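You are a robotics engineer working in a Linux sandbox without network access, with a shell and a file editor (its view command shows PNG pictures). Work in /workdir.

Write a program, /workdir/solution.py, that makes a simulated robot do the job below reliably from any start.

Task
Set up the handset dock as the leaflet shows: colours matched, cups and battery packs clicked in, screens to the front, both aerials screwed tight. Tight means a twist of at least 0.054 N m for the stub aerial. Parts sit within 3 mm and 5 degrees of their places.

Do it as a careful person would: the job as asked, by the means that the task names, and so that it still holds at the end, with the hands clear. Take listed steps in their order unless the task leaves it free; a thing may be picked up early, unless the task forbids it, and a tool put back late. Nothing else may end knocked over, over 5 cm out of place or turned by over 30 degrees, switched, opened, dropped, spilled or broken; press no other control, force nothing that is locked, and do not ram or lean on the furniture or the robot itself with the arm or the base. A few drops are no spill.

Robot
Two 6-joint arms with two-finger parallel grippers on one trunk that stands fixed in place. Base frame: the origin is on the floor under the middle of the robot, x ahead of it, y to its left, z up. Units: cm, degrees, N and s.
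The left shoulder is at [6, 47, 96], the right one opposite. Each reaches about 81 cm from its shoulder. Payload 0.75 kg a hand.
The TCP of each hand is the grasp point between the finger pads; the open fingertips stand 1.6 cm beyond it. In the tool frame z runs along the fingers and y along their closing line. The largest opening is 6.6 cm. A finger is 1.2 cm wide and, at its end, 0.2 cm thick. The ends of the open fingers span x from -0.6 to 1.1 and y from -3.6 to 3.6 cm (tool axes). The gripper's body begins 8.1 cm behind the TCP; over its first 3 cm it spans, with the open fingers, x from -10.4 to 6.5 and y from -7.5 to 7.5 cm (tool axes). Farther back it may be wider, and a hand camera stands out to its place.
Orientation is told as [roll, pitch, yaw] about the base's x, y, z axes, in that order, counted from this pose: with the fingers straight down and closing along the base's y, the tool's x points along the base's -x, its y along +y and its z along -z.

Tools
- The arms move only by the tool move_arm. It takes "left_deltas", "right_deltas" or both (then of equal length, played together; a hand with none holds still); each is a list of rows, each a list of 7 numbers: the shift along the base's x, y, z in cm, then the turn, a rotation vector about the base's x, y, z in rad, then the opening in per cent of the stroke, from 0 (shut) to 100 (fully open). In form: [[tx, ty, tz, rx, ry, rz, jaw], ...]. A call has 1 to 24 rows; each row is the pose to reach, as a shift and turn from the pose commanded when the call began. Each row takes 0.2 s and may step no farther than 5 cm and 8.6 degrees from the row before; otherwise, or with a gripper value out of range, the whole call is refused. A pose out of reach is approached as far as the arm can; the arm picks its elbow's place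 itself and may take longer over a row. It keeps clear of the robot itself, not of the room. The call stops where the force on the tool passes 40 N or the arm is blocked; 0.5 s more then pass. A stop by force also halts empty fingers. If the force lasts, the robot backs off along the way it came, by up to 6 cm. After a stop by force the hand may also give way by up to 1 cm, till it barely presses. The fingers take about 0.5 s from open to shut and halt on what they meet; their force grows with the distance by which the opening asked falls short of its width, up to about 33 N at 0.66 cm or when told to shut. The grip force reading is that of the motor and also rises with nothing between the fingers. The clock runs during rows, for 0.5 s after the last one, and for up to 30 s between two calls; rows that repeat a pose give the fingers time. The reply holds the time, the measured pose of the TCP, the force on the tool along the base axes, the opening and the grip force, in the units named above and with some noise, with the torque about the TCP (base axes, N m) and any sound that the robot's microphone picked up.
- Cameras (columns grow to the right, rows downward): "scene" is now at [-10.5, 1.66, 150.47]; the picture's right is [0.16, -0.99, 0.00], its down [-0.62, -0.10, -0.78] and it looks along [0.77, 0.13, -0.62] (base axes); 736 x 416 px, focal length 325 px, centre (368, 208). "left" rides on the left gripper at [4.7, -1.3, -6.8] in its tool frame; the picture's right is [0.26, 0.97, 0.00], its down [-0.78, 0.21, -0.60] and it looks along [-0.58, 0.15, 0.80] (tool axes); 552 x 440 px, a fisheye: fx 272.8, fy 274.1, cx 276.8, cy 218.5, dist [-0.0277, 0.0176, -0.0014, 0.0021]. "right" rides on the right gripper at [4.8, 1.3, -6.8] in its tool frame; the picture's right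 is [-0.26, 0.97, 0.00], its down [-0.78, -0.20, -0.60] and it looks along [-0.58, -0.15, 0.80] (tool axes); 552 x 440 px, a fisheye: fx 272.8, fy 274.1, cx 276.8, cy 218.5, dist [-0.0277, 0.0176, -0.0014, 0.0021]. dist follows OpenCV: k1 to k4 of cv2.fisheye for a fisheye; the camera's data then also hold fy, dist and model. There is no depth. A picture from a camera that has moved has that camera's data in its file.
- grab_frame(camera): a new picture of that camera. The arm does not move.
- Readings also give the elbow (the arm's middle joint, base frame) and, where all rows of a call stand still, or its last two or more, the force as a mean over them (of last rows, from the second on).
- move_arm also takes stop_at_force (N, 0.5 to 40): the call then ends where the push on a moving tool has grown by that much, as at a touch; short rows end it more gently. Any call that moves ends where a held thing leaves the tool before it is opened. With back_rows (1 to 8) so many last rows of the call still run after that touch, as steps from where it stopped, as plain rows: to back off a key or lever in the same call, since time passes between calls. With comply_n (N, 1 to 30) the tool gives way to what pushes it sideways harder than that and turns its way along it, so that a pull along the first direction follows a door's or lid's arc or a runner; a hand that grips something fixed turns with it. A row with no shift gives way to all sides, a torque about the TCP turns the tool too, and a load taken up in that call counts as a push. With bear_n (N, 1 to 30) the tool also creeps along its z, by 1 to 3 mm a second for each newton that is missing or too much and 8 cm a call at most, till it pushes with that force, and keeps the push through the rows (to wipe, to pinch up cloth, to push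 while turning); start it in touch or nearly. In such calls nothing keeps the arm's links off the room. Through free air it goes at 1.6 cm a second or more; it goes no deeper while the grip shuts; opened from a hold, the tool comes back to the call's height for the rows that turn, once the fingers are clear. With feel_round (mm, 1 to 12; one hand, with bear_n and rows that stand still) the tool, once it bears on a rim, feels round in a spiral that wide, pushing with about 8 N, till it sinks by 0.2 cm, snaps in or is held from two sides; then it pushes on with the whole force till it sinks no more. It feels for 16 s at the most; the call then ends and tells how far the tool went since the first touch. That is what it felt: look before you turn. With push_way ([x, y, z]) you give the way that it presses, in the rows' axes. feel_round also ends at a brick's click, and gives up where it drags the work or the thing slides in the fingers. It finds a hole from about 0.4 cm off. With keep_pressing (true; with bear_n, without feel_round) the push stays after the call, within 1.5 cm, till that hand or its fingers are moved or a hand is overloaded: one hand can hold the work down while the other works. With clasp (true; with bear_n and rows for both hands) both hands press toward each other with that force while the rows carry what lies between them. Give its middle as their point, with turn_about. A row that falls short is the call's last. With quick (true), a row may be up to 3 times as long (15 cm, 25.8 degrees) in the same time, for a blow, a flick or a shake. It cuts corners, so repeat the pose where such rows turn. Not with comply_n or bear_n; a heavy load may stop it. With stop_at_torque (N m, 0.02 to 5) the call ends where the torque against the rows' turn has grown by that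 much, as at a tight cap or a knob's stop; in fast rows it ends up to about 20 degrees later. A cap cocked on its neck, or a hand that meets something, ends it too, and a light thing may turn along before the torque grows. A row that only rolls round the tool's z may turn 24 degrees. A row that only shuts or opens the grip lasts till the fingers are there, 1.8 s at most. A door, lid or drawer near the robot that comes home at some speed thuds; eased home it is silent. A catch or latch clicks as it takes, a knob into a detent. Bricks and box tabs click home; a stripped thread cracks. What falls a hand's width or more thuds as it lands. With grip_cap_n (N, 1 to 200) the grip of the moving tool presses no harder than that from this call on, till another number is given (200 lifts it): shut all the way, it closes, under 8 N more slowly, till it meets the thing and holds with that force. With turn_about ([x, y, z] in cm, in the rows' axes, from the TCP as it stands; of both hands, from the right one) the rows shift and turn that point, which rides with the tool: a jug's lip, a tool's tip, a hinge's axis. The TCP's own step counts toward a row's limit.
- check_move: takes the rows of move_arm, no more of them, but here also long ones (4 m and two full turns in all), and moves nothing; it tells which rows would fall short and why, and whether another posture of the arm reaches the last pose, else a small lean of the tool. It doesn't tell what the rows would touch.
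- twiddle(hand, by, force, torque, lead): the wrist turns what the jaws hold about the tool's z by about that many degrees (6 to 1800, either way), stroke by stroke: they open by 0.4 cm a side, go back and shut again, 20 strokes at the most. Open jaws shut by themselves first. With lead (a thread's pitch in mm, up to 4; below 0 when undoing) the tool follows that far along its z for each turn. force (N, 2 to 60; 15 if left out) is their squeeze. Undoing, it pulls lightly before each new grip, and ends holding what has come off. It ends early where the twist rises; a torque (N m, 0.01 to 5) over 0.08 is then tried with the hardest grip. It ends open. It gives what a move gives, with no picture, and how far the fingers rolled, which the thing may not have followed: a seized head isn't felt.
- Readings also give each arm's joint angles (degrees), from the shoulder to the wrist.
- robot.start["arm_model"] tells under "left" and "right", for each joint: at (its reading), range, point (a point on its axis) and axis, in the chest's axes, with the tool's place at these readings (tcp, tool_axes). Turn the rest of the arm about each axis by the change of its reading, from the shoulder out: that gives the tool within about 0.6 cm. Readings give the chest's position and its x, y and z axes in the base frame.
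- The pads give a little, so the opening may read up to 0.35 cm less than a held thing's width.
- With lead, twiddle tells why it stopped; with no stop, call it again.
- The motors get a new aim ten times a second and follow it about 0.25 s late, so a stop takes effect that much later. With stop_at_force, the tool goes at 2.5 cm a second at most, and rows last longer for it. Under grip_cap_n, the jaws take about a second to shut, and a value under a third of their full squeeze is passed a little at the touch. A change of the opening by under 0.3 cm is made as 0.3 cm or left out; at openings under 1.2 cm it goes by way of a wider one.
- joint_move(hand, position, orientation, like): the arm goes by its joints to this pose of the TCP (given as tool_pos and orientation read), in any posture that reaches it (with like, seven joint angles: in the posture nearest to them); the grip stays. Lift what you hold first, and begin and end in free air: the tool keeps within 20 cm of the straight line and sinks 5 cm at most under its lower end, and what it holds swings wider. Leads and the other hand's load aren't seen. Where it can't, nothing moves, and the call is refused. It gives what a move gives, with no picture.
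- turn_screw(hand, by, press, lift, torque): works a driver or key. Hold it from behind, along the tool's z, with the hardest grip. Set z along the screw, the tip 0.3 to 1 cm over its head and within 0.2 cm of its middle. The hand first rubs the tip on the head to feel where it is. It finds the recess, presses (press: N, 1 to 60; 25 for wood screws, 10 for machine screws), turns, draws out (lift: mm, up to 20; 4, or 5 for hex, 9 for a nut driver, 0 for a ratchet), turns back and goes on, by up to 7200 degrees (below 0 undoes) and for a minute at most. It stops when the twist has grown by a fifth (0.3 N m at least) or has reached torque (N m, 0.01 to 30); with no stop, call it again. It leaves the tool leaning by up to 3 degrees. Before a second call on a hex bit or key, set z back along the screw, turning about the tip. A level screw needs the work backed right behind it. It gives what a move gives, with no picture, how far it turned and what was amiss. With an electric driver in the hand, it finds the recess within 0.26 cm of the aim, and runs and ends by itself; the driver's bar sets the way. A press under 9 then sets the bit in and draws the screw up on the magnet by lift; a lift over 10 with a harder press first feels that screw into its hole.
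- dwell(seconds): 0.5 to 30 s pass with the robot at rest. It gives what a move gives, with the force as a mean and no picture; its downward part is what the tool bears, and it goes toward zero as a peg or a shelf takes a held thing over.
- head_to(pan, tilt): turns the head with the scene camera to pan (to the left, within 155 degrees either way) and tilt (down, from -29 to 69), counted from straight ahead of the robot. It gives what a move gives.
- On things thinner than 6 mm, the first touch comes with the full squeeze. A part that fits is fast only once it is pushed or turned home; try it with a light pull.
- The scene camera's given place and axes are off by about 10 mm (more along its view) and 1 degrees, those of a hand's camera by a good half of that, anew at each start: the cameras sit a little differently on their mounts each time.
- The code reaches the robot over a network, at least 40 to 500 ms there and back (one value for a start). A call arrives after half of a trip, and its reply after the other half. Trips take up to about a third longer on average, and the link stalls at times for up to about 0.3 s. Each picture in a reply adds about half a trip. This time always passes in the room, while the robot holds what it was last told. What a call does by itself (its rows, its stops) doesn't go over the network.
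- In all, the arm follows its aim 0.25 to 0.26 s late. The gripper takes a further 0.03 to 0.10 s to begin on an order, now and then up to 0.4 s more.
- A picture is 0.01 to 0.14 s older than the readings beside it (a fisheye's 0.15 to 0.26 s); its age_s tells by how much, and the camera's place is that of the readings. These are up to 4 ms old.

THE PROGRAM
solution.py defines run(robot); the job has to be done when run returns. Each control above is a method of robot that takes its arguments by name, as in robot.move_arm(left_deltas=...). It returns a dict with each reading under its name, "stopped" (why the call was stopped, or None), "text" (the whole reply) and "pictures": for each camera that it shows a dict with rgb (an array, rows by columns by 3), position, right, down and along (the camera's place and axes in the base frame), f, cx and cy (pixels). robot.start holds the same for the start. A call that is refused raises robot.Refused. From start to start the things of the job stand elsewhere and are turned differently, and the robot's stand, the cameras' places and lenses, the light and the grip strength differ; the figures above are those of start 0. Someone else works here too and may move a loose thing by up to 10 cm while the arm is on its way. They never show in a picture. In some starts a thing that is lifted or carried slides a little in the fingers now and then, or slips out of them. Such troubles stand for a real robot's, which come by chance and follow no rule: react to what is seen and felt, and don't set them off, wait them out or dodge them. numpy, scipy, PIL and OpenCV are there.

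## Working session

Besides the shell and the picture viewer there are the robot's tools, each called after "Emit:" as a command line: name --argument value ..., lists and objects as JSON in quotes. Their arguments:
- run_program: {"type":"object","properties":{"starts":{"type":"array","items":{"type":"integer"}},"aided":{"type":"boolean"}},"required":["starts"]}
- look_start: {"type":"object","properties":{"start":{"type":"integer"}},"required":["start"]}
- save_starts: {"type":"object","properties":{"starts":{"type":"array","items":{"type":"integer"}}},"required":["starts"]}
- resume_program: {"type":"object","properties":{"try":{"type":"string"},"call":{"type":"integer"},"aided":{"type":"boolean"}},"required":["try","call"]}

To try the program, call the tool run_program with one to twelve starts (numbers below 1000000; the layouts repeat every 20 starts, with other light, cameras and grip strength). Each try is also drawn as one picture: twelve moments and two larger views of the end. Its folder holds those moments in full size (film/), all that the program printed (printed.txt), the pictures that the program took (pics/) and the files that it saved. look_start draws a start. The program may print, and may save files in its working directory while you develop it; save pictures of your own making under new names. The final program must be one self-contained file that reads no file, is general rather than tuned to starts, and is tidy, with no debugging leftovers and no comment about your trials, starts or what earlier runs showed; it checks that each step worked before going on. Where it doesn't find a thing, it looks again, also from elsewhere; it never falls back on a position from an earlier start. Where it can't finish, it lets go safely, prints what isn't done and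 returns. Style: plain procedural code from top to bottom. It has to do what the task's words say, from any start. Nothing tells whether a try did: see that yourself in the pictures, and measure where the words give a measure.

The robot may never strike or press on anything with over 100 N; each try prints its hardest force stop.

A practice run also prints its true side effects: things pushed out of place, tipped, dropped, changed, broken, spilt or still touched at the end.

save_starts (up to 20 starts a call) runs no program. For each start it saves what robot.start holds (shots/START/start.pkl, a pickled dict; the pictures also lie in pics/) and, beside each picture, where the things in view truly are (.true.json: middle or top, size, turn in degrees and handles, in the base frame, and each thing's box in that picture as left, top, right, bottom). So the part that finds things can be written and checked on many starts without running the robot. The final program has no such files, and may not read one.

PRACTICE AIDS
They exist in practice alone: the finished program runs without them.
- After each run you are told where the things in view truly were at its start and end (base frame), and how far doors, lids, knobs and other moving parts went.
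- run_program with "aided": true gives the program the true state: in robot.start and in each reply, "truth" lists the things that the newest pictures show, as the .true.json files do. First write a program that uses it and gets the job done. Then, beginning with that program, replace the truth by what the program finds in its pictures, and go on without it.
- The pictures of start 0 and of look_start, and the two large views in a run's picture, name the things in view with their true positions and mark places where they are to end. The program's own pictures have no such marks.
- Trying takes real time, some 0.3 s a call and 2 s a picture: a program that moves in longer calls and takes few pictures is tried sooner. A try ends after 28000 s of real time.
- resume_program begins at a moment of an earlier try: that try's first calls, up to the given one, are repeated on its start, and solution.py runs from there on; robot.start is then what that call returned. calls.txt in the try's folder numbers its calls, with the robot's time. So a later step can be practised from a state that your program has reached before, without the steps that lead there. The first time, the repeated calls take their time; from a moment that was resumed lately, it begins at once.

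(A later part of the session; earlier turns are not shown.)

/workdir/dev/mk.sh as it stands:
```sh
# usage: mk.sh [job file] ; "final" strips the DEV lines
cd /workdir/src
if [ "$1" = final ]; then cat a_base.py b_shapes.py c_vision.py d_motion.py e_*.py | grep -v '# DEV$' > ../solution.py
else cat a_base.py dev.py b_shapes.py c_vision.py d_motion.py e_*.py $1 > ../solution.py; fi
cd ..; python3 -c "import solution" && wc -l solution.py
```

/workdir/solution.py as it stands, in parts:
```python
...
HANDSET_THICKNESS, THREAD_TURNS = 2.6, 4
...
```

```bash
cd /workdir && sed -n 95,227p src/e_bb_seat.py
```

```text
def pass_rim(hand, thing, seat, rim):
    """Lowers the held thing past a rim that is so high over its seat on the dock. Tells whether it got by.

    Where it comes down on the rim, the next go makes up for how far off it came, and later ones feel about.
    """
    allowance = np.zeros(3)
    for hop in HOPS:
        dev_note("ATTEMPT", thing["name"], hand, hop, allowance)  # DEV
        if not hover(hand, thing, seat, rim, hop + allowance):
            return False
        if sinks_to(hand, thing, seat, rim - 0.48, hop + allowance, (0, 1.5, 2 if thing["is_rod"] else 4)):
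            return True
        error = socket_error(thing, *seat())[:3]
        allowance = np.clip(allowance - (error - hop) * [0.7, 0.7, 0], -0.35, 0.35)
        rise(hand, max(rim + 0.8 - error[2], 0.3))
    return False


def lower_into(hand, thing, seat, depth, inside=np.zeros(3)):
    """Lowers the held thing into a socket so deep, keeping so far aside once in. Tells whether it got to the floor."""
    for _ in range(3):
        if not pass_rim(hand, thing, seat, depth):
            break
        heights = np.linspace(depth - 0.5, 0, 2 + int(depth / 1.2))[1:]
        if all(sinks_to(hand, thing, seat, height, inside, (0, 3, 7)) for height in heights):
            return sinks_to(hand, thing, seat, 0, np.zeros(3), [4]) or holds(hand, thing)
        if thing["is_rod"] and socket_error(thing, *seat())[2] < depth - 1:
            return True
        rise(hand, depth + 0.8 - socket_error(thing, *seat())[2])
    return False


def spun_like(seat, pose):
    """The seat of a rod, turned about its axis as far as the pose is."""
    return seat @ turn(Z, np.degrees(between(seat, pose)[5]))


def stand_upright(hand, stylus, seat, jaw):
    """Brings the pads right over the hole that the stylus is in and lets go, so that it stays upright on its tip."""
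    upright = spun_like(seat, where(stylus))
    settle(hand, lifted(upright, where(stylus)[2, 3] - seat[2, 3] + 0.07) @ inv(stylus["at"]), 0.06, 8)
    dev_part("UPRIGHT", hand, stylus, seat, apply(inv(stylus["at"]), PAD) * Z)  # DEV
    let_go(hand, stylus, jaw, "dock")
    set_pose(stylus, upright)


def set_on_stud(hand, aerial, seat):
    """Feels the stud's top with the edge of the held aerial's foot, then lowers the aerial on to it.

    Tells whether it has sunk below that top, into the thread.
    """
    top = STUD_HEIGHT - NUT_HEIGHT
    for side in (1, -1, 1, -1):
        aside = 0.5 * side * unit(tool(hand)[:3, 1] @ seat()[1][:3, :3] * [1, 1, 0])
        if not hover(hand, aerial, seat, top, aside):
            break
        for force in (0, 1.5):
            sinks_to(hand, aerial, seat, top - 0.48, aside, [force])
        felt, level = socket_error(aerial, *seat())[2], LINK["reading"][hand + "_tool_pos"][2]
        dev_note("FELT", felt, level)  # DEV
        rise(hand, 0.8)
        if abs(felt - top) > 0.37:
            continue
        if not pass_rim(hand, aerial, seat, felt):
            break
        sinks_to(hand, aerial, seat, felt - 0.5, socket_error(aerial, *seat())[:3] * [1, 1, 0], [1.5])
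        if not inspect(hand, aerial, THINGS["dock"]):
            break
        drop = level - LINK["reading"][hand + "_tool_pos"][2]
        dev_seat(f"drop {drop:.2f} ON", hand, aerial, seat)  # DEV
        if 0.22 < drop < 0.65 and norm(socket_error(aerial, *seat())[:2]) < 0.35:
            return True
        rise(hand, 1)
    return False


def twist(hand):
    """The torque (N m) about the upright line through the pads, as the motors reckon it."""
    lever = links(sensed(hand))[2][:3, :3] @ PAD / 100
    return LINK["reading"][hand + "_moment"][2] - np.cross(lever, LINK["reading"][hand + "_contact_force"])[2]


def tightness(aerial):
    """How much more twist the last strokes past the thread's end took than those before it; 0 if they are too few."""
    free = [torque for turns, torque in aerial["strokes"] if turns < THREAD_TURNS - 0.02]
    past = [torque for turns, torque in aerial["strokes"] if turns > THREAD_TURNS + 0.05]
    return np.mean(past[-5:]) - np.mean(free[-4:]) if len(past) >= 3 else 0


def screw_down(hand, aerial, seat, held_at):
    """Turns the aerial that stands on its stud between the fingers, stroke by stroke, and lets go.

    Tells whether it is down on the stud's nut and tight: its twist is well over what is asked for, or the hardest
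    grip has slid a whole turn round it, which takes more than that.
    """
    home = seat()[1][:3, 3]
    start, width = (value[0] for value in free_arcs(hand, aerial, seat()[0], dict(pose=held_at[None])))
    start = (start + 180) % 360 - 180
    dev_note("arc", start, width)  # DEV

    def angle():
        return np.degrees(between(seat()[0] @ held_at, tool(hand))[5])

    def arc(last, pace=7):
        turns = turn(Z, np.linspace(angle(), last, 2 + int(abs(last - angle()) / pace)))
        return lifted(seat()[0], THREAD_LENGTH) @ turns @ held_at

    # A leaning hand tends to drag the dock along: it goes slowly and, till the last turn, bears against the drift.
    slowly = 2.2 / max(norm(held_at[:2, 2]), 0.32)
    misses, is_tight, most_turns = 0, False, max(aerial["turns"], THREAD_TURNS) + 1.5
    while not is_tight and misses < 2 and aerial["turns"] < most_turns:
        is_loose = aerial["turns"] < THREAD_TURNS - 1
        grip(hand, 0, grip_cap_n=28 if is_loose else 200)
        before, drift = angle(), np.clip(seat()[1][:3, 3] - home, -1, 1) * [0.5, 0.5, 0] * is_loose
        sweep(hand, shift(*-drift) @ arc(start - width, slowly), -1.5 * Z)
        misses = misses + 1 if opening(hand) < 0.8 or before - angle() < 5 else 0
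        if not misses:
            aerial["turns"] += (before - angle()) / 360
            aerial["strokes"].append((aerial["turns"], twist(hand)))
        dev_note("stroke", before, angle(), 360 * aerial["turns"], 0, twist(hand), tightness(aerial), opening(hand), drift, LINK["reading"][hand + "_finger_force"])  # DEV
        grip(hand, STROKE_JAW)
        picture = dict(look(hand), pinned=True)
        misses += 2 * (not is_in_place(picture, THINGS["dock"]))
        set_pose(aerial, lifted(seat()[0], THREAD_LENGTH * max(1 - aerial["turns"] / THREAD_TURNS, 0)))
        track(picture, aerial, leeway([0.1, 0.1, 0.3], [2, 2, 0.1]))
        is_down = socket_error(aerial, *seat())[2] < 0.25 and not misses
        is_tight = is_down and (tightness(aerial) > 1.5 * TIGHT or aerial["turns"] > THREAD_TURNS + 1.1)
        dev_seat("free", hand, aerial, seat)  # DEV
        if not is_tight and misses < 2:
            sweep(hand, arc(start), rest=1)
            settle(hand, arc(start)[-1], 0.2, 2)
    rise(hand, hover_height(aerial, where(aerial), tool(hand)))
    return is_tight
```

```bash
cd /workdir && awk '/DONE the left aerial/{f=1} f' runs/037_start236/log.txt | grep "stroke\|arc\|FELT\|TRUTH.*aerial\|plan" | cut -c1-250 | tail -70
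```

```text
[908 1630s cpu97] plan aerial 2 right total 1.49 pick 0.02 place 1.22 to [  4.55 -14.62   7.84] [ 0. -0.  1.] grasp [-0.01  0.    5.98] dir [ 0.01  0.5  -0.87] [-0.13  0.48 -0.87] [ 32.  48.  58.  27.  65. -83.]
[910 1636s cpu97]       TRUTH  aerial 2 [ -3.  -38.5   4.6] mine-true [-0.05  0.18  0.01] yaw 0.0 tilt 0
[915 1641s cpu97]       TRUTH  aerial 2 [ -3.  -38.5   4.6] mine-true [-0.05  0.17  0.01] yaw 0.0 tilt 0
[921 1649s cpu97]       TRUTH  aerial 2 [  4.2 -14.6  13.2] mine-true [-0.07  0.12 -0.02] yaw 18.0 tilt 1
[925 1653s cpu98]       TRUTH  aerial 2 [  4.  -15.    9.7] mine-true [-0.08  0.18  0.06] yaw 17.0 tilt 1
[928 1657s cpu98] FELT 0.79 85.5
[933 1661s cpu98]       TRUTH  aerial 2 [  4.5 -14.9   9.5] mine-true [-0.06  0.1   0.06] yaw 18.0 tilt 0
[942 1670s cpu98]       TRUTH  aerial 2 [  4.4 -14.9   9.5] mine-true [-0.06  0.09 -0.01] yaw 18.0 tilt 0
[947 1675s cpu99]       TRUTH  aerial 2 [  4.3 -14.8   8.2] mine-true [-0.04  0.08  0.02] yaw 18.0 tilt 0
[947 1675s cpu99] arc 20 85
[949 1680s cpu99] stroke 0.19 -64.8 64.99 0 -0.01 0 1.06 [0. 0. 0.] 33.1
[951 1681s cpu99]       TRUTH  aerial 2 [  4.3 -14.8   8.2] mine-true [0.04 0.1  0.03] yaw -46.0 tilt 0
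[954 1691s cpu99] stroke 20.1 -64.88 149.98 0 0.02 0 1.06 [ 0.02  0.01 -0.  ] 27.4
[956 1693s cpu100]       TRUTH  aerial 2 [  4.2 -14.8   8.2] mine-true [0.09 0.12 0.01] yaw 228.0 tilt 0
[961 1706s cpu100] stroke 19.92 -64.87 234.77 0 0.06 0 1.06 [-0.01  0.02 -0.  ] 23.2
[963 1707s cpu100]       TRUTH  aerial 2 [  4.2 -14.8   8.1] mine-true [0.08 0.12 0.06] yaw 143.0 tilt 0
[966 1717s cpu100] stroke 19.99 -64.98 319.74 0 0.03 0 1.06 [-0.01  0.01 -0.  ] 24.0
[968 1718s cpu101]       TRUTH  aerial 2 [  4.2 -14.8   8.1] mine-true [0.02 0.08 0.06] yaw 56.0 tilt 0
[971 1728s cpu101] stroke 19.99 -64.95 404.68 0 0.04 0 1.06 [-0.04  0.   -0.  ] 26.8
[973 1730s cpu101]       TRUTH  aerial 2 [  4.2 -14.8   8.1] mine-true [0.   0.08 0.04] yaw -29.0 tilt 0
[977 1741s cpu101] stroke 19.97 -65.08 489.73 0 0.06 0 1.06 [-0.05  0.   -0.  ] 26.6
[979 1742s cpu102]       TRUTH  aerial 2 [  4.2 -14.8   8.1] mine-true [0.03 0.11 0.01] yaw 247.0 tilt 0
[983 1754s cpu102] stroke 20.08 -65.05 574.86 0 0.02 0 1.06 [-0.04  0.02 -0.  ] 23.1
[985 1755s cpu102]       TRUTH  aerial 2 [  4.1 -14.8   8. ] mine-true [0.02 0.03 0.09] yaw 161.0 tilt 0
[988 1766s cpu102] stroke 20.12 -64.78 659.76 0 0.03 0 1.06 [-0.09 -0.02 -0.  ] 23.4
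[990 1767s cpu102]       TRUTH  aerial 2 [  4.1 -14.8   8. ] mine-true [0.06 0.05 0.07] yaw 76.0 tilt 0
[994 1778s cpu102] stroke 20.19 -65.3 745.25 0 0.04 0 1.06 [-0.07 -0.01 -0.  ] 24.5
[996 1779s cpu103]       TRUTH  aerial 2 [  4.1 -14.8   8. ] mine-true [0.07 0.07 0.04] yaw -10.0 tilt 0
[999 1790s cpu103] stroke 19.82 -64.79 829.86 0 0.01 0 1.06 [-0.07  0.   -0.  ] 26.8
[1001 1791s cpu103]       TRUTH  aerial 2 [  4.1 -14.8   8. ] mine-true [0.08 0.07 0.01] yaw 265.0 tilt 0
[1005 1802s cpu103] stroke 20.23 -65.12 915.21 0 0.01 0 1.06 [-0.06 -0.   -0.  ] 24.1
[1007 1803s cpu104]       TRUTH  aerial 2 [  4.1 -14.8   8. ] mine-true [ 0.07  0.06 -0.  ] yaw 181.0 tilt 0
[1010 1814s cpu104] stroke 20.17 -64.8 1000.17 0 0.06 0 1.06 [-0.06 -0.   -0.  ] 23.8
[1012 1815s cpu104]       TRUTH  aerial 2 [  4.1 -14.8   7.9] mine-true [0.1  0.07 0.08] yaw 96.0 tilt 0
[1015 1825s cpu104] stroke 19.93 -64.92 1085.02 0 0.08 0 1.06 [-0.05  0.   -0.  ] 25.0
[1017 1826s cpu105]       TRUTH  aerial 2 [  4.1 -14.8   7.9] mine-true [0.09 0.08 0.04] yaw 11.0 tilt 0
[1020 1836s cpu105] stroke 20.03 -64.88 1169.93 0 0.06 0 1.03 [-0.  0. -0.] 33.2
[1022 1838s cpu105]       TRUTH  aerial 2 [  4.1 -14.8   7.9] mine-true [0.11 0.07 0.01] yaw -74.0 tilt 0
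[1026 1849s cpu105] stroke 19.88 -65.24 1255.04 0 0.05 0 1.03 [-0. -0. -0.] 33.2
[1028 1850s cpu106]       TRUTH  aerial 2 [  4.1 -14.8   7.9] mine-true [ 0.08  0.07 -0.  ] yaw 201.0 tilt 0
[1031 1861s cpu106] stroke 20.32 -64.95 1340.32 0 0.03 0 1.03 [-0. -0. -0.] 32.8
[1033 1862s cpu106]       TRUTH  aerial 2 [  4.1 -14.8   7.8] mine-true [0.1  0.08 0.06] yaw 116.0 tilt 0
[1036 1872s cpu106] stroke 19.75 -64.85 1424.92 0 0.1 0 1.03 [-0. -0. -0.] 33.3
[1038 1873s cpu107]       TRUTH  aerial 2 [  4.1 -14.8   7.8] mine-true [0.1  0.08 0.04] yaw 32.0 tilt 0
[1041 1883s cpu107] stroke 20.23 -64.72 1509.88 0 0.09 0 1.03 [-0.  0. -0.] 32.4
[1043 1884s cpu107]       TRUTH  aerial 2 [  4.1 -14.8   7.8] mine-true [0.1  0.09 0.05] yaw 17.0 tilt 0
[1046 1894s cpu107] stroke 20.36 -64.95 1595.19 0 0.11 0 1.06 [-0.  0. -0.] 32.7
[1048 1895s cpu108]       TRUTH  aerial 2 [  4.2 -14.8   7.8] mine-true [0.03 0.11 0.06] yaw 17.0 tilt 0
[1051 1905s cpu108] stroke 20.11 -64.97 1680.28 0 0.1 0.04 1.03 [-0.  0. -0.] 33.1
[1053 1906s cpu108]       TRUTH  aerial 2 [  4.2 -14.8   7.8] mine-true [0.07 0.09 0.07] yaw 17.0 tilt 0
[1056 1916s cpu108] stroke 20.17 -64.89 1765.34 0 0.13 0.04 1.03 [-0.  0. -0.] 33.1
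[1058 1918s cpu109]       TRUTH  aerial 2 [  4.2 -14.8   7.8] mine-true [0.1  0.14 0.06] yaw 17.0 tilt 0
[1062 1928s cpu109] stroke 19.9 -64.8 1850.03 0 0.08 0.04 1.03 [-0.  0. -0.] 33.0
[1064 1930s cpu109]       TRUTH  aerial 2 [  4.2 -14.8   7.8] mine-true [0.1  0.14 0.06] yaw 17.0 tilt 0
```

```bash
cd /workdir && cat > dev/tw2.py <<'E'
import glob,sys,re,numpy as np
for d in sorted(sum([glob.glob(f'runs/{r}_*') for r in sys.argv[1:]],[])):
    seqs=[];cur=None
    for l in open(d+'/log.txt'):
        if '] arc ' in l: cur=[];seqs.append(cur)
        if '] stroke ' in l:
            v=l.split('stroke')[1].split()
            cur.append((float(v[2])/360,float(v[4])))
    for s in seqs:
        s=np.array(s)
        if len(s)<8: continue
        past=s[s[:,0]>4.05,1]
        if len(past)<3: continue
        f1=s[s[:,0]<3.98,1]; f2=s[s[:,0]<3.9,1]
        near=s[(s[:,0]>=3.9)&(s[:,0]<=4.05)]
        print(d[5:], 'old %.3f new8 %.3f med8 %.3f all %.3f'%(past[-5:].mean()-f1[-4:].mean(), past[-5:].mean()-f2[-8:].mean(), past[-5:].mean()-np.median(f2[-8:]), past[-5:].mean()-np.median(f2)), 'n',len(past), 'near',[(round(a,3),round(b-np.median(f2[-8:]),2)) for a,b in near])
E
python3 dev/tw2.py 036 037 | sed 's/np.float64//g'; grep -n "THREAD_TURNS\|TIGHT" src/a_base.py src/b_shapes.py
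```

```text
036_start201 old 0.158 new8 0.147 med8 0.150 all 0.140 n 3 near [((3.951), (0.03))]
036_start201 old 0.065 new8 0.061 med8 0.060 all 0.065 n 5 near []
036_start202 old 0.128 new8 0.121 med8 0.118 all 0.113 n 3 near []
036_start202 old 0.133 new8 0.125 med8 0.128 all 0.123 n 3 near [((3.926), (-0.01))]
036_start205 old 0.148 new8 0.143 med8 0.135 all 0.140 n 3 near []
036_start205 old 0.093 new8 0.085 med8 0.088 all 0.083 n 3 near [((4.029), (0.08))]
036_start207 old 0.152 new8 0.128 med8 0.127 all 0.132 n 3 near [((3.977), (-0.05))]
036_start208 old 0.137 new8 0.158 med8 0.152 all 0.147 n 3 near [((3.947), (0.06))]
036_start208 old 0.168 new8 0.161 med8 0.163 all 0.153 n 3 near [((3.936), (0.01))]
036_start210 old 0.098 new8 0.098 med8 0.093 all 0.093 n 3 near []
036_start210 old 0.137 new8 0.147 med8 0.152 all 0.147 n 3 near [((3.957), (0.02))]
036_start212 old 0.159 new8 0.163 med8 0.152 all 0.177 n 3 near [((3.965), (0.05))]
036_start212 old 0.184 new8 0.177 med8 0.177 all 0.172 n 3 near []
036_start214 old 0.234 new8 0.238 med8 0.237 all 0.227 n 3 near [((3.904), (0.01)), ((3.999), (0.21))]
036_start214 old 0.163 new8 0.148 med8 0.123 all 0.123 n 3 near [((3.97), (0.05))]
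036_start215 old 0.084 new8 0.082 med8 0.082 all 0.087 n 3 near []
036_start215 old 0.046 new8 0.048 med8 0.049 all 0.054 n 5 near [((3.958), (0.04))]
036_start217 old 0.148 new8 0.125 med8 0.128 all 0.143 n 3 near [((3.953), (-0.0))]
036_start217 old 0.100 new8 0.110 med8 0.105 all 0.090 n 3 near []
036_start218 old 0.081 new8 0.091 med8 0.093 all 0.093 n 3 near []
036_start218 old 0.119 new8 0.119 med8 0.122 all 0.117 n 3 near [((3.937), (-0.01))]
036_start219 old 0.119 new8 0.118 med8 0.117 all 0.117 n 3 near [((3.997), (0.1))]
036_start219 old 0.152 new8 0.147 med8 0.152 all 0.157 n 3 near [((3.922), (-0.01))]
037_start220 old 0.110 new8 0.111 med8 0.105 all 0.100 n 3 near [((3.977), (0.05))]
037_start220 old 0.103 new8 0.121 med8 0.125 all 0.130 n 3 near [((3.936), (0.06)), ((4.044), (0.18))]
037_start223 old 0.083 new8 0.072 med8 0.077 all 0.082 n 4 near []
037_start223 old 0.088 new8 0.081 med8 0.090 all 0.090 n 3 near [((3.93), (-0.01))]
037_start224 old 0.191 new8 0.182 med8 0.183 all 0.188 n 3 near []
037_start224 old 0.161 new8 0.157 med8 0.158 all 0.163 n 3 near [((3.942), (-0.01))]
037_start226 old 0.148 new8 0.143 med8 0.138 all 0.133 n 3 near [((4.026), (0.14))]
037_start226 old 0.156 new8 0.147 med8 0.148 all 0.143 n 3 near [((3.945), (0.02))]
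037_start227 old 0.082 new8 0.088 med8 0.092 all 0.097 n 3 near [((3.972), (0.06))]
037_start227 old 0.185 new8 0.166 med8 0.160 all 0.130 n 3 near [((3.902), (-0.04)), ((3.998), (0.1))]
037_start229 old 0.108 new8 0.107 med8 0.108 all 0.093 n 3 near [((3.983), (0.01))]
037_start229 old 0.122 new8 0.107 med8 0.105 all 0.090 n 3 near [((3.946), (-0.03))]
037_start231 old 0.134 new8 0.128 med8 0.127 all 0.087 n 3 near [((3.985), (-0.02))]
037_start231 old 0.058 new8 0.074 med8 0.075 all 0.080 n 10 near [((3.973), (0.06))]
037_start232 old 0.130 new8 0.141 med8 0.145 all 0.140 n 3 near [((3.932), (0.01))]
037_start232 old 0.138 new8 0.138 med8 0.138 all 0.133 n 3 near [((3.92), (0.0))]
037_start233 old 0.114 new8 0.100 med8 0.097 all 0.117 n 3 near [((4.027), (0.02))]
037_start233 old 0.171 new8 0.161 med8 0.168 all 0.163 n 3 near [((3.927), (-0.02))]
037_start234 old 0.089 new8 0.113 med8 0.112 all 0.097 n 3 near [((3.965), (0.09))]
037_start234 old 0.190 new8 0.213 med8 0.205 all 0.200 n 3 near [((3.971), (0.07))]
037_start236 old 0.219 new8 0.227 med8 0.227 all 0.227 n 3 near []
037_start236 old 0.042 new8 0.060 med8 0.057 all 0.067 n 5 near [((3.958), (0.06))]
037_start238 old 0.118 new8 0.126 med8 0.123 all 0.133 n 3 near []
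037_start238 old 0.139 new8 0.152 med8 0.137 all 0.137 n 3 near [((3.931), (0.04))]
src/b_shapes.py:13:HANDSET_THICKNESS, THREAD_TURNS = 2.6, 4
src/b_shapes.py:16:TIGHT = 0.054                # the twist (N m) that an aerial must have taken
```

```bash
cd /workdir && python3 - <<'E'
p='src/e_bb_seat.py'
s=open(p).read()
s=s.replace("if turns < THREAD_TURNS - 0.02]","if turns < THREAD_TURNS - 0.1]").replace("np.mean(free[-4:])","np.mean(free[-6:])")
open(p,'w').write(s)
E
sh dev/mk.sh final && python3 dev/lint.py | grep -v "shadows\|unused local" | cut -c1-300; sed -n 1,395p solution.py
```

```text
2362 solution.py
unused globals ['run']
default never used socket_error point
long [120, 120, 120, 120, 120, 120, 120, 120, 120, 120, 120, 120] 0 0
[]
"""Sets up the handset dock as its leaflet shows.

The dock is found with the scene camera and then serves to calibrate both arms and their
cameras. All poses are told in the frame in which the dock stood at first: the origin on the
board under its middle, x to its back, y to bay A, z up. Lengths are in cm, angles in rad.
"""
from functools import partial

import cv2
import numpy as np
from scipy.linalg import block_diag
from scipy.optimize import least_squares
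from scipy.spatial import ConvexHull
from scipy.spatial.transform import Rotation

HANDS = ("left", "right")
X, Y, Z = np.eye(3)
RANDOM = np.random.default_rng(1)
LINK = {}      # the robot and its last readings
ARM = {}       # for each hand: calibration, commanded joints and opening
THINGS = {}    # every thing by its name: its shape and where it is
cv2.setNumThreads(1)


# ---------------------------------------------------------------- frames

def frame(axes=np.eye(3), place=(0, 0, 0)):
    axes, place = np.asarray(axes, float), np.asarray(place, float)
    pose = np.zeros(np.broadcast_shapes(axes.shape[:-2], place.shape[:-1]) + (4, 4))
    pose[..., :3, :3], pose[..., :3, 3], pose[..., 3, 3] = axes, place, 1
    return pose


def shift(*place):
    return frame(place=place)


def rot(vector):
    vector = np.asarray(vector, float)
    return Rotation.from_rotvec(vector.reshape(-1, 3)).as_matrix().reshape(vector.shape + (3,))


def turn(axis, degrees):
    return frame(rot(np.multiply.outer(np.radians(degrees), axis)))


def inv(pose):
    back = np.swapaxes(pose[..., :3, :3], -1, -2)
    return frame(back, -(back @ pose[..., :3, 3:])[..., 0])


def apply(pose, points):
    points = np.asarray(points, float)
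    if points.ndim == 1:
        return pose[..., :3, :3] @ points + pose[..., :3, 3]
    return points @ np.swapaxes(pose[..., :3, :3], -1, -2) + pose[..., None, :3, 3]


def moved(pose, step, pivot):
    """The pose shifted by step[:3] and turned by the vector step[3:] about the pivot."""
    step = np.asarray(step, float)
    axes = rot(step[..., 3:])
    return frame(axes, step[..., :3] + pivot - (axes @ np.asarray(pivot, float)[..., None])[..., 0]) @ pose


def lifted(pose, height):
    return frame(place=np.multiply.outer(height, Z)) @ pose


def between(first, second, point=(0, 0, 0)):
    """The shift of a point that rides on the pose, and the turn, from the first pose to the second."""
    swing = Rotation.from_matrix(second[:3, :3] @ first[:3, :3].T).as_rotvec()
    return np.r_[apply(second, point) - apply(first, point), swing]


def norm(vector):
    return np.linalg.norm(vector, axis=-1)


def unit(vector):
    return vector / (norm(vector)[..., None] + 1e-12)


def grid(*axes):
    return np.stack(np.meshgrid(*axes, indexing="ij"), -1).reshape(-1, len(axes))


# ---------------------------------------------------------------- the arms

SHOULDER = {"left": shift(6, 47, 96), "right": shift(6, -47, 96)}
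JOINT_SIGNS = {"left": np.array([-1, 1, 1, -1, 1, -1]), "right": np.ones(6)}
UPPER_ARM, FOREARM, HAND_LENGTH = np.array([5.955, 0, 30]), 30.0, 19.98
STRAIGHT_DOWN = np.diag([-1.0, 1, -1])
MOUNT = {"left": frame(rot([-0.5435, -0.4187, 1.2644]), [4.667, -1.242, -6.841]),
         "right": frame(rot([-0.4479, -0.5825, 1.7594]), [4.674, 1.295, -6.809])}
STIFFNESS = np.array([55, 220, 220, 48, 60, 24])               # N m / rad
PLAY = np.radians([0.26, 0.7, 0.33, 0.1, 0.08, 0.18])          # how far each joint trails its aim
SAG = np.radians([0, 0.022, 0.017, 0.029, 0.02, 0])            # how far it sags for each cm of lever
CLOSE_ENOUGH = np.radians([0.05, 0.08, 0.08, 0.15, 0.12, 0.2])
PARKED = np.radians([0, -22, 103, 0, 80, 0])
WIDEST = 6.6
PAD = np.array([0.2, 0, 1.0])                                  # where the pads bear, in tool axes
FINGER = np.array([[1.68, 0.43, 0.03, 0.5], [-1, 1.33, 0.28, 1.45], [-3, 2.0, 0.47, 2.3],
                   [-5, 2.68, 0.66, 3.9], [-8.1, 2.68, 0.3, 3.9]])   # z, half width, inner and outer face
FINGERTIP = np.array([PAD[0], 0, FINGER[0, 0]])


def links(joints):
    """Elbow, wrist and tool pose as seen from the shoulder."""
    def about(axis, k):
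        return rot(joints[..., k, None] * axis)
    axes = about(Z, 0) @ about(Y, 1)
    elbow = axes @ UPPER_ARM
    axes = axes @ about(Y, 2)
    wrist = elbow + FOREARM * axes[..., 2]
    axes = axes @ about(Z, 3) @ about(Y, 4) @ about(Z, 5)
    return elbow, wrist, frame(axes, wrist + HAND_LENGTH * axes[..., 2])


def solve_joints(pose, is_reached=False):
    """Joint angles for a tool pose as seen from the shoulder; nan where it is out of reach."""
    wrist = pose[..., :3, 3] - HAND_LENGTH * pose[..., :3, 2]
    upper, kink = norm(UPPER_ARM), np.arctan2(UPPER_ARM[0], UPPER_ARM[2])
    cosine = (norm(wrist) ** 2 - upper ** 2 - FOREARM ** 2) / (2 * upper * FOREARM)
    bend = np.arccos(np.clip(cosine, -1, 1))
    waist = np.arctan2(wrist[..., 1], wrist[..., 0])
    lift = (np.arctan2(norm(wrist[..., :2]), wrist[..., 2]) - kink
            - np.arctan2(FOREARM * np.sin(bend), upper + FOREARM * np.cos(bend)))
    forearm = rot(waist[..., None] * Z) @ rot((lift + bend + kink)[..., None] * Y)
    rest = np.swapaxes(forearm, -1, -2) @ pose[..., :3, :3]
    joints = np.stack([waist, lift, bend + kink, np.arctan2(rest[..., 1, 2], rest[..., 0, 2]),
                       np.arccos(np.clip(rest[..., 2, 2], -1, 1)), np.arctan2(rest[..., 2, 1], -rest[..., 2, 0])], -1)
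    return np.where((np.abs(cosine)[..., None] <= 1) | is_reached, joints, np.nan)


def sensed(hand):
    """The joint angles that the motors report."""
    reading = LINK["reading"]
    axes = Rotation.from_euler("xyz", reading[hand + "_orientation"], degrees=True).as_matrix() @ STRAIGHT_DOWN
    return solve_joints(inv(SHOULDER[hand]) @ frame(axes, reading[hand + "_tool_pos"]), True)


def tool(hand, joints=None):
    """Where the tool truly is when the motors report these joint angles."""
    joints = sensed(hand) if joints is None else joints
    return ARM[hand]["base"] @ links(joints + ARM[hand]["offset"])[2]


def joints_for(hand, pose):
    return solve_joints(inv(ARM[hand]["base"]) @ pose) - ARM[hand]["offset"]


def strain(joints, straightest=35):
    """A cost that grows towards the joints' limits and the stretched arm, and is infinite beyond."""
    angle = np.degrees(joints)
    lowest, highest = np.array([-100, -90, straightest, -165, 20, -165]), np.array([100, 66, 150, 165, 112, 165])
    margin = np.minimum(angle - lowest, highest - angle)
    cost = (np.maximum(1 - margin / [10, 6, 25, 25, 15, 20], 0) ** 2).sum(-1)
    return np.where((margin >= 0).all(-1), cost, np.inf)


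def opening(hand):
    return LINK["reading"][hand + "_finger_gap"]


# ---------------------------------------------------------------- the kit

PAINT = dict(blue=(42, 70, 118), green=(42, 92, 58), yellow=(140, 115, 40), black=(34, 35, 36), orange=(180, 110, 62),
             grey=(60, 64, 69), hole=(16, 16, 17), brass=(125, 105, 48), wood=(128, 115, 87), table=(122, 117, 88),
             panel=(40, 38, 32), screen=(85, 95, 80), window=(70, 32, 32))
TINTS = ("other", "blue", "green", "yellow", "black", "orange")
BAYS = {"blue": 11.0, "green": 1.0, "yellow": -9.0}
STUDS = {"left": (4.43, 14.8), "right": (4.43, -14.8)}
DOCK_TOP, POCKET_DEPTH, CUP_FLOOR, BAY_FLOOR, NUT_HEIGHT, STUD_HEIGHT = 2.92, 0.68, 0.8, 0.36, 0.28, 1.05
HOLE_DEPTH, CUP_HEIGHT, BAY_MIDDLE, PACK_PROUD, THREAD_LENGTH = 2.22, 4.2, 7.21, 0.45, 0.45
HANDSET_THICKNESS, THREAD_TURNS = 2.6, 4
CLICKED_THICKNESS = 3.47     # the most that the grip reads across a handset whose pack is in
DOCK_STEERING = 450          # cm pushed times cm off the middle of its end, for each rad that the dock turns
TIGHT = 0.054                # the twist (N m) that an aerial must have taken
BOARD_LOW, BOARD_HIGH, BOARD_THICKNESS = np.array([-18.5, -43]), np.array([11.5, 43]), 0.6


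def box(xs, ys, zs, bevel=0):
    """The corners of a box with these bounds and with its edges bevelled."""
    points = grid(xs, ys, zs)
    inward = np.sign(points.mean(0) - points)
    return np.vstack([points + bevel * inward * (1 - axis) for axis in np.eye(3)])


def rod(x, y, *profile, sides=24):
    """The corners of an upright rod that has these heights and radii."""
    angles = 2 * np.pi * np.arange(sides) / sides
    return np.array([[x + radius * np.cos(angle), y + radius * np.sin(angle), z]
                     for z, radius in profile for angle in angles])


def label(xs, ys, zs, facing):
    """The corners of a patch of paint, which is taken as a very flat pyramid."""
    return np.vstack([grid(xs, ys, zs), grid(xs, ys, zs).mean(0) + 0.02 * facing])


def dock_solids():
    top, floor = DOCK_TOP, DOCK_TOP - POCKET_DEPTH
    solids = [(box((side * 6, side * 1.95), (-16.5, 16.5), (0, top)), "grey") for side in (-1, 1)]
    cuts = [-16.5] + sorted(y + side * 3.14 for y in BAYS.values() for side in (-1, 1)) + [16.5]
    solids += [(box((-1.95, 1.95), cuts[k:k + 2], (0, floor if k % 2 else top)), "grey") for k in range(7)]
    for colour, y in BAYS.items():
        solids += [(label((-5.02, -2.38), (y - 4.1, y + 3.13), [top], Z), colour),
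                   (rod(-3.6, y - 5, (top, 0.42), (top + 0.01, 0), sides=12), "hole")]
        solids += [(label((-0.31, 0.31), (y + k - 0.16, y + k + 0.16), [floor], Z), "brass") for k in (-0.8, 0, 0.8)]
    for x, y in STUDS.values():
        solids += [(rod(x, y, (top, 0.55), (top + NUT_HEIGHT, 0.55), sides=6), "brass"),
                   (rod(x, y, (top, 0.22), (top + STUD_HEIGHT, 0.22), sides=12), "brass")]
    return solids


def cup_solids(colour):
    solids = [box((-1.9, 1.9), (-3.1, 3.1), (0, CUP_FLOOR), 0.08), box((-1.9, -1.52), (-2.68, 2.68), (CUP_FLOOR, 2.57)),
              np.vstack([box((1.9, inner), (-2.68, 2.68), (CUP_FLOOR, top))
                         for inner, top in ((1.38, 3.95), (1.6, 4.2))])]
    solids += [np.vstack([box((-1.9, 1.9), (side * 3.1, side * inner), (CUP_FLOOR, top))
                          for inner, top in ((2.68, 3.95), (2.88, 4.2))])
               for side in (-1, 1)]
    return [(points, colour) for points in solids]


def handset_solids(colour):
    solids = [box((-1.3, 1.3), (-2.58, 2.58), ends, 0.15) for ends in ((0, 4.09), (10.33, 13))]
    solids += [box((-1.3, 1.3), (side * 2.58, side * 1.89), (0.3, 12.7), 0.1) for side in (-1, 1)]
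    solids += [box((-1.3, BAY_FLOOR), (-2.58, 2.58), (0.3, 12.7), 0.14)]
    return [(points, colour) for points in solids] + [
        (label([BAY_FLOOR], (-1.59, 1.59), (4.39, 10), X), "black"),
        (label([1.3], (-0.91, 0.91), (10.72, 11.35), X), "orange"),
        (label([-1.3], (-2.33, 2.33), (0.7, 12.33), -X), "panel"),
        (label([-1.32], (-2.02, 2.02), (7.35, 12), -X), "screen"),
        (label((-0.68, 0.68), (-1.68, 1.68), [13], Z), "window")]


def pack_solids():
    return [(box((0, 1.2), (-1.8, 1.8), (-3.02, 3.02), 0.08), "black"),
            (box((1, 1.8), (-2.09, 2.09), (-3.29, 3.29), 0.09), "black"),
            (label([1.8], (-0.93, 0.93), (2.29, 3.21), X), "orange")]


def stylus_solids(colour):
    return [(rod(0, 0, (0, 0.2), (0.5, 0.36), (8.4, 0.36)), colour),
            (rod(0, 0, (8.4, 0.52), (9.8, 0.52), (10, 0.33)), colour)]


def aerial_solids():
    return [(rod(0, 0, (0, 0.79), (1.45, 0.79)), "black"),
            (rod(0, 0, (1.45, 0.68), (8.85, 0.48), (9.2, 0.27)), "black")]


def outline(hull):
    """Rows for points along the edges of a convex solid: place, direction, and the normals of the two faces there."""
    rows = [np.zeros((0, 12))]
    for facet, k in grid(np.arange(len(hull.simplices)), np.arange(3)):
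        normals = hull.equations[[facet, hull.neighbors[facet, k]], :3]
        if facet < hull.neighbors[facet, k] and norm(normals[0] - normals[1]) > 0.2:
            start, end = hull.points[np.delete(hull.simplices[facet], k)]
            axis = np.abs(end - start).argmax()
            spacing = max(0.2, np.ptp(hull.points, axis=0).max() / 100)
            low, high = sorted([start[axis] / spacing + 0.37, end[axis] / spacing + 0.37])
            shares = ((np.arange(np.ceil(low), high) - 0.37) * spacing - start[axis]) / (end - start)[axis]
            rest = np.r_[(end - start) / norm(end - start), normals.ravel()]
            rows.append(np.c_[start + np.outer(shares, end - start), np.tile(rest, (len(shares), 1))])
    return np.vstack(rows)


def add_thing(name, kind, solids):
    """Enters a thing that is made of convex solids, each given by its corners and its paint."""
    hulls, paints = [ConvexHull(points) for points, _ in solids], [paint for _, paint in solids]
    planes = [np.unique(hull.equations.round(6), axis=0) for hull in hulls]
    edges = np.vstack([outline(hull) for hull in hulls])
    _, distinct = np.unique(np.c_[edges[:, :3], edges[:, 6:9] + edges[:, 9:]].round(3), axis=0, return_index=True)
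    low, high = np.array([hull.min_bound for hull in hulls]), np.array([hull.max_bound for hull in hulls])
    THINGS[name] = dict(
        name=name, kind=kind, is_rod=kind in ("stylus", "aerial"), low=low, high=high,
        middle=(low.min(0) + high.max(0)) / 2, half=(high.max(0) - low.min(0)) / 2,
        planes=np.vstack(planes), owner=np.repeat(np.arange(len(planes)), [len(some) for some in planes]),
        outline=edges[distinct], paint=np.log(np.array([PAINT[paint] for paint in paints]) + 10.0),
        tint=np.array([TINTS.index(paint) if paint in TINTS else 0 for paint in paints]),
        on=None, at=None, last_seen=None, is_doubtful=False, failed=[])


def add_kit():
    add_thing("table", "ground", [(box((-22, 50), (-65, 65), (-3, -BOARD_THICKNESS)), "table")])
    add_thing("board", "ground", [(box(*zip(BOARD_LOW, BOARD_HIGH), (-BOARD_THICKNESS, 0)), "wood")])
    add_thing("rack", "fixture", [(box((-12, -9), (-38.5, -22.5), (0, 2.15)), "wood")])
    add_thing("dock", "fixture", dock_solids())
    for thing in THINGS.values():
        thing["at"] = np.eye(4)
    for colour in BAYS:
        add_thing(colour + " handset", "handset", handset_solids(colour))
        add_thing(colour + " cup", "cup", cup_solids(colour))
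        add_thing(colour + " stylus", "stylus", stylus_solids(colour))
    for number in "123":
        add_thing("pack " + number, "pack", pack_solids())
    for number in "12":
        add_thing("aerial " + number, "aerial", aerial_solids())


def of_kind(*kinds):
    return [thing for thing in THINGS.values() if thing["kind"] in kinds]


def parts():
    return of_kind("handset", "cup", "stylus", "pack", "aerial")


def anchor(name):
    """The pose of what a thing rides on: a hand, another thing, or (None) the room."""
    if name in HANDS:
        return tool(name)
    return np.eye(4) if name is None else where(THINGS[name])


def where(thing):
    return anchor(thing["on"]) @ thing["at"]


def set_pose(thing, pose):
    thing["at"] = inv(anchor(thing["on"])) @ pose


def attach(thing, name, pose=None):
    pose = where(thing) if pose is None else pose
    thing["on"] = name
    set_pose(thing, pose)


def rides_on(thing, name):
    return thing["on"] == name or (thing["on"] in THINGS and rides_on(THINGS[thing["on"]], name))


def is_placed(thing):
    return thing["at"] is not None and (thing["on"] not in THINGS or is_placed(THINGS[thing["on"]]))


def placed():
    return [thing for thing in THINGS.values() if is_placed(thing)]


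def centre(thing):
    return apply(where(thing), thing["middle"])


def corners(thing):
    return thing["middle"] + thing["half"] * grid(*[(-1, 1)] * 3)


def riders(thing):
    return [other for other in THINGS.values() if other["on"] == thing["name"]]


def is_clicked(pack):
    return pack["on"] in THINGS and pack["at"][0, 3] < BAY_FLOOR + PACK_PROUD / 2


def overhang(thing, poses):
    """How far what rides on the thing reaches below the thing itself in these poses."""
    points = np.vstack([corners(thing)] + [apply(other["at"], corners(other)) for other in riders(thing)])
    heights = apply(poses, points)[..., 2]
    return heights[..., :8].min(-1) - heights.min(-1)


def ground_height(places):
    """The height of the table, the board or the dock under these places."""
    on_board = ((places[..., :2] > BOARD_LOW) & (places[..., :2] < BOARD_HIGH)).all(-1)
    on_dock = (np.abs(apply(inv(where(THINGS["dock"])), places)[..., :2]) < THINGS["dock"]["half"][:2]).all(-1)
    return np.where(on_dock, DOCK_TOP, np.where(on_board, 0, -BOARD_THICKNESS))


# For each kind, the ways it can rest: which of its axes then points up, and what it costs to set it down so.
RESTS = dict(handset=[(X, 0.0), (Z, 0.5), (-X, 0.2), (Y, None), (-Y, None)],
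             cup=[(Z, 0.0), (Y, 0.3), (-Y, 0.3), (X, 0.3), (-X, 0.3), (-Z, None)],
             pack=[(X, 0.0), (-X, None), (Z, 1.0), (-Z, 1.0)],
             aerial=[(Z, 0.5), (X, None)],
             stylus=[(Z, None), (X, 1.0)])


def resting(thing, up, places):
    """Poses of the thing with this axis up and its middle over the places (x, y, yaw in degrees)."""
    tip = np.cross(up, Z) * np.pi / 2 if abs(up @ Z) < 0.5 else X * np.pi * (up @ Z < 0)
    spots = places * [1, 1, 0]
    spots[:, 2] = ground_height(spots) + abs(up @ thing["half"])
    if thing["kind"] == "stylus" and up @ Z > 0.5:
        spots[:, 2] += 0.4
    poses = frame(place=spots) @ turn(Z, places[:, 2]) @ frame(rot(tip)) @ shift(*-thing["middle"])
    return lifted(poses, overhang(thing, poses))


# ---------------------------------------------------------------- pictures
```

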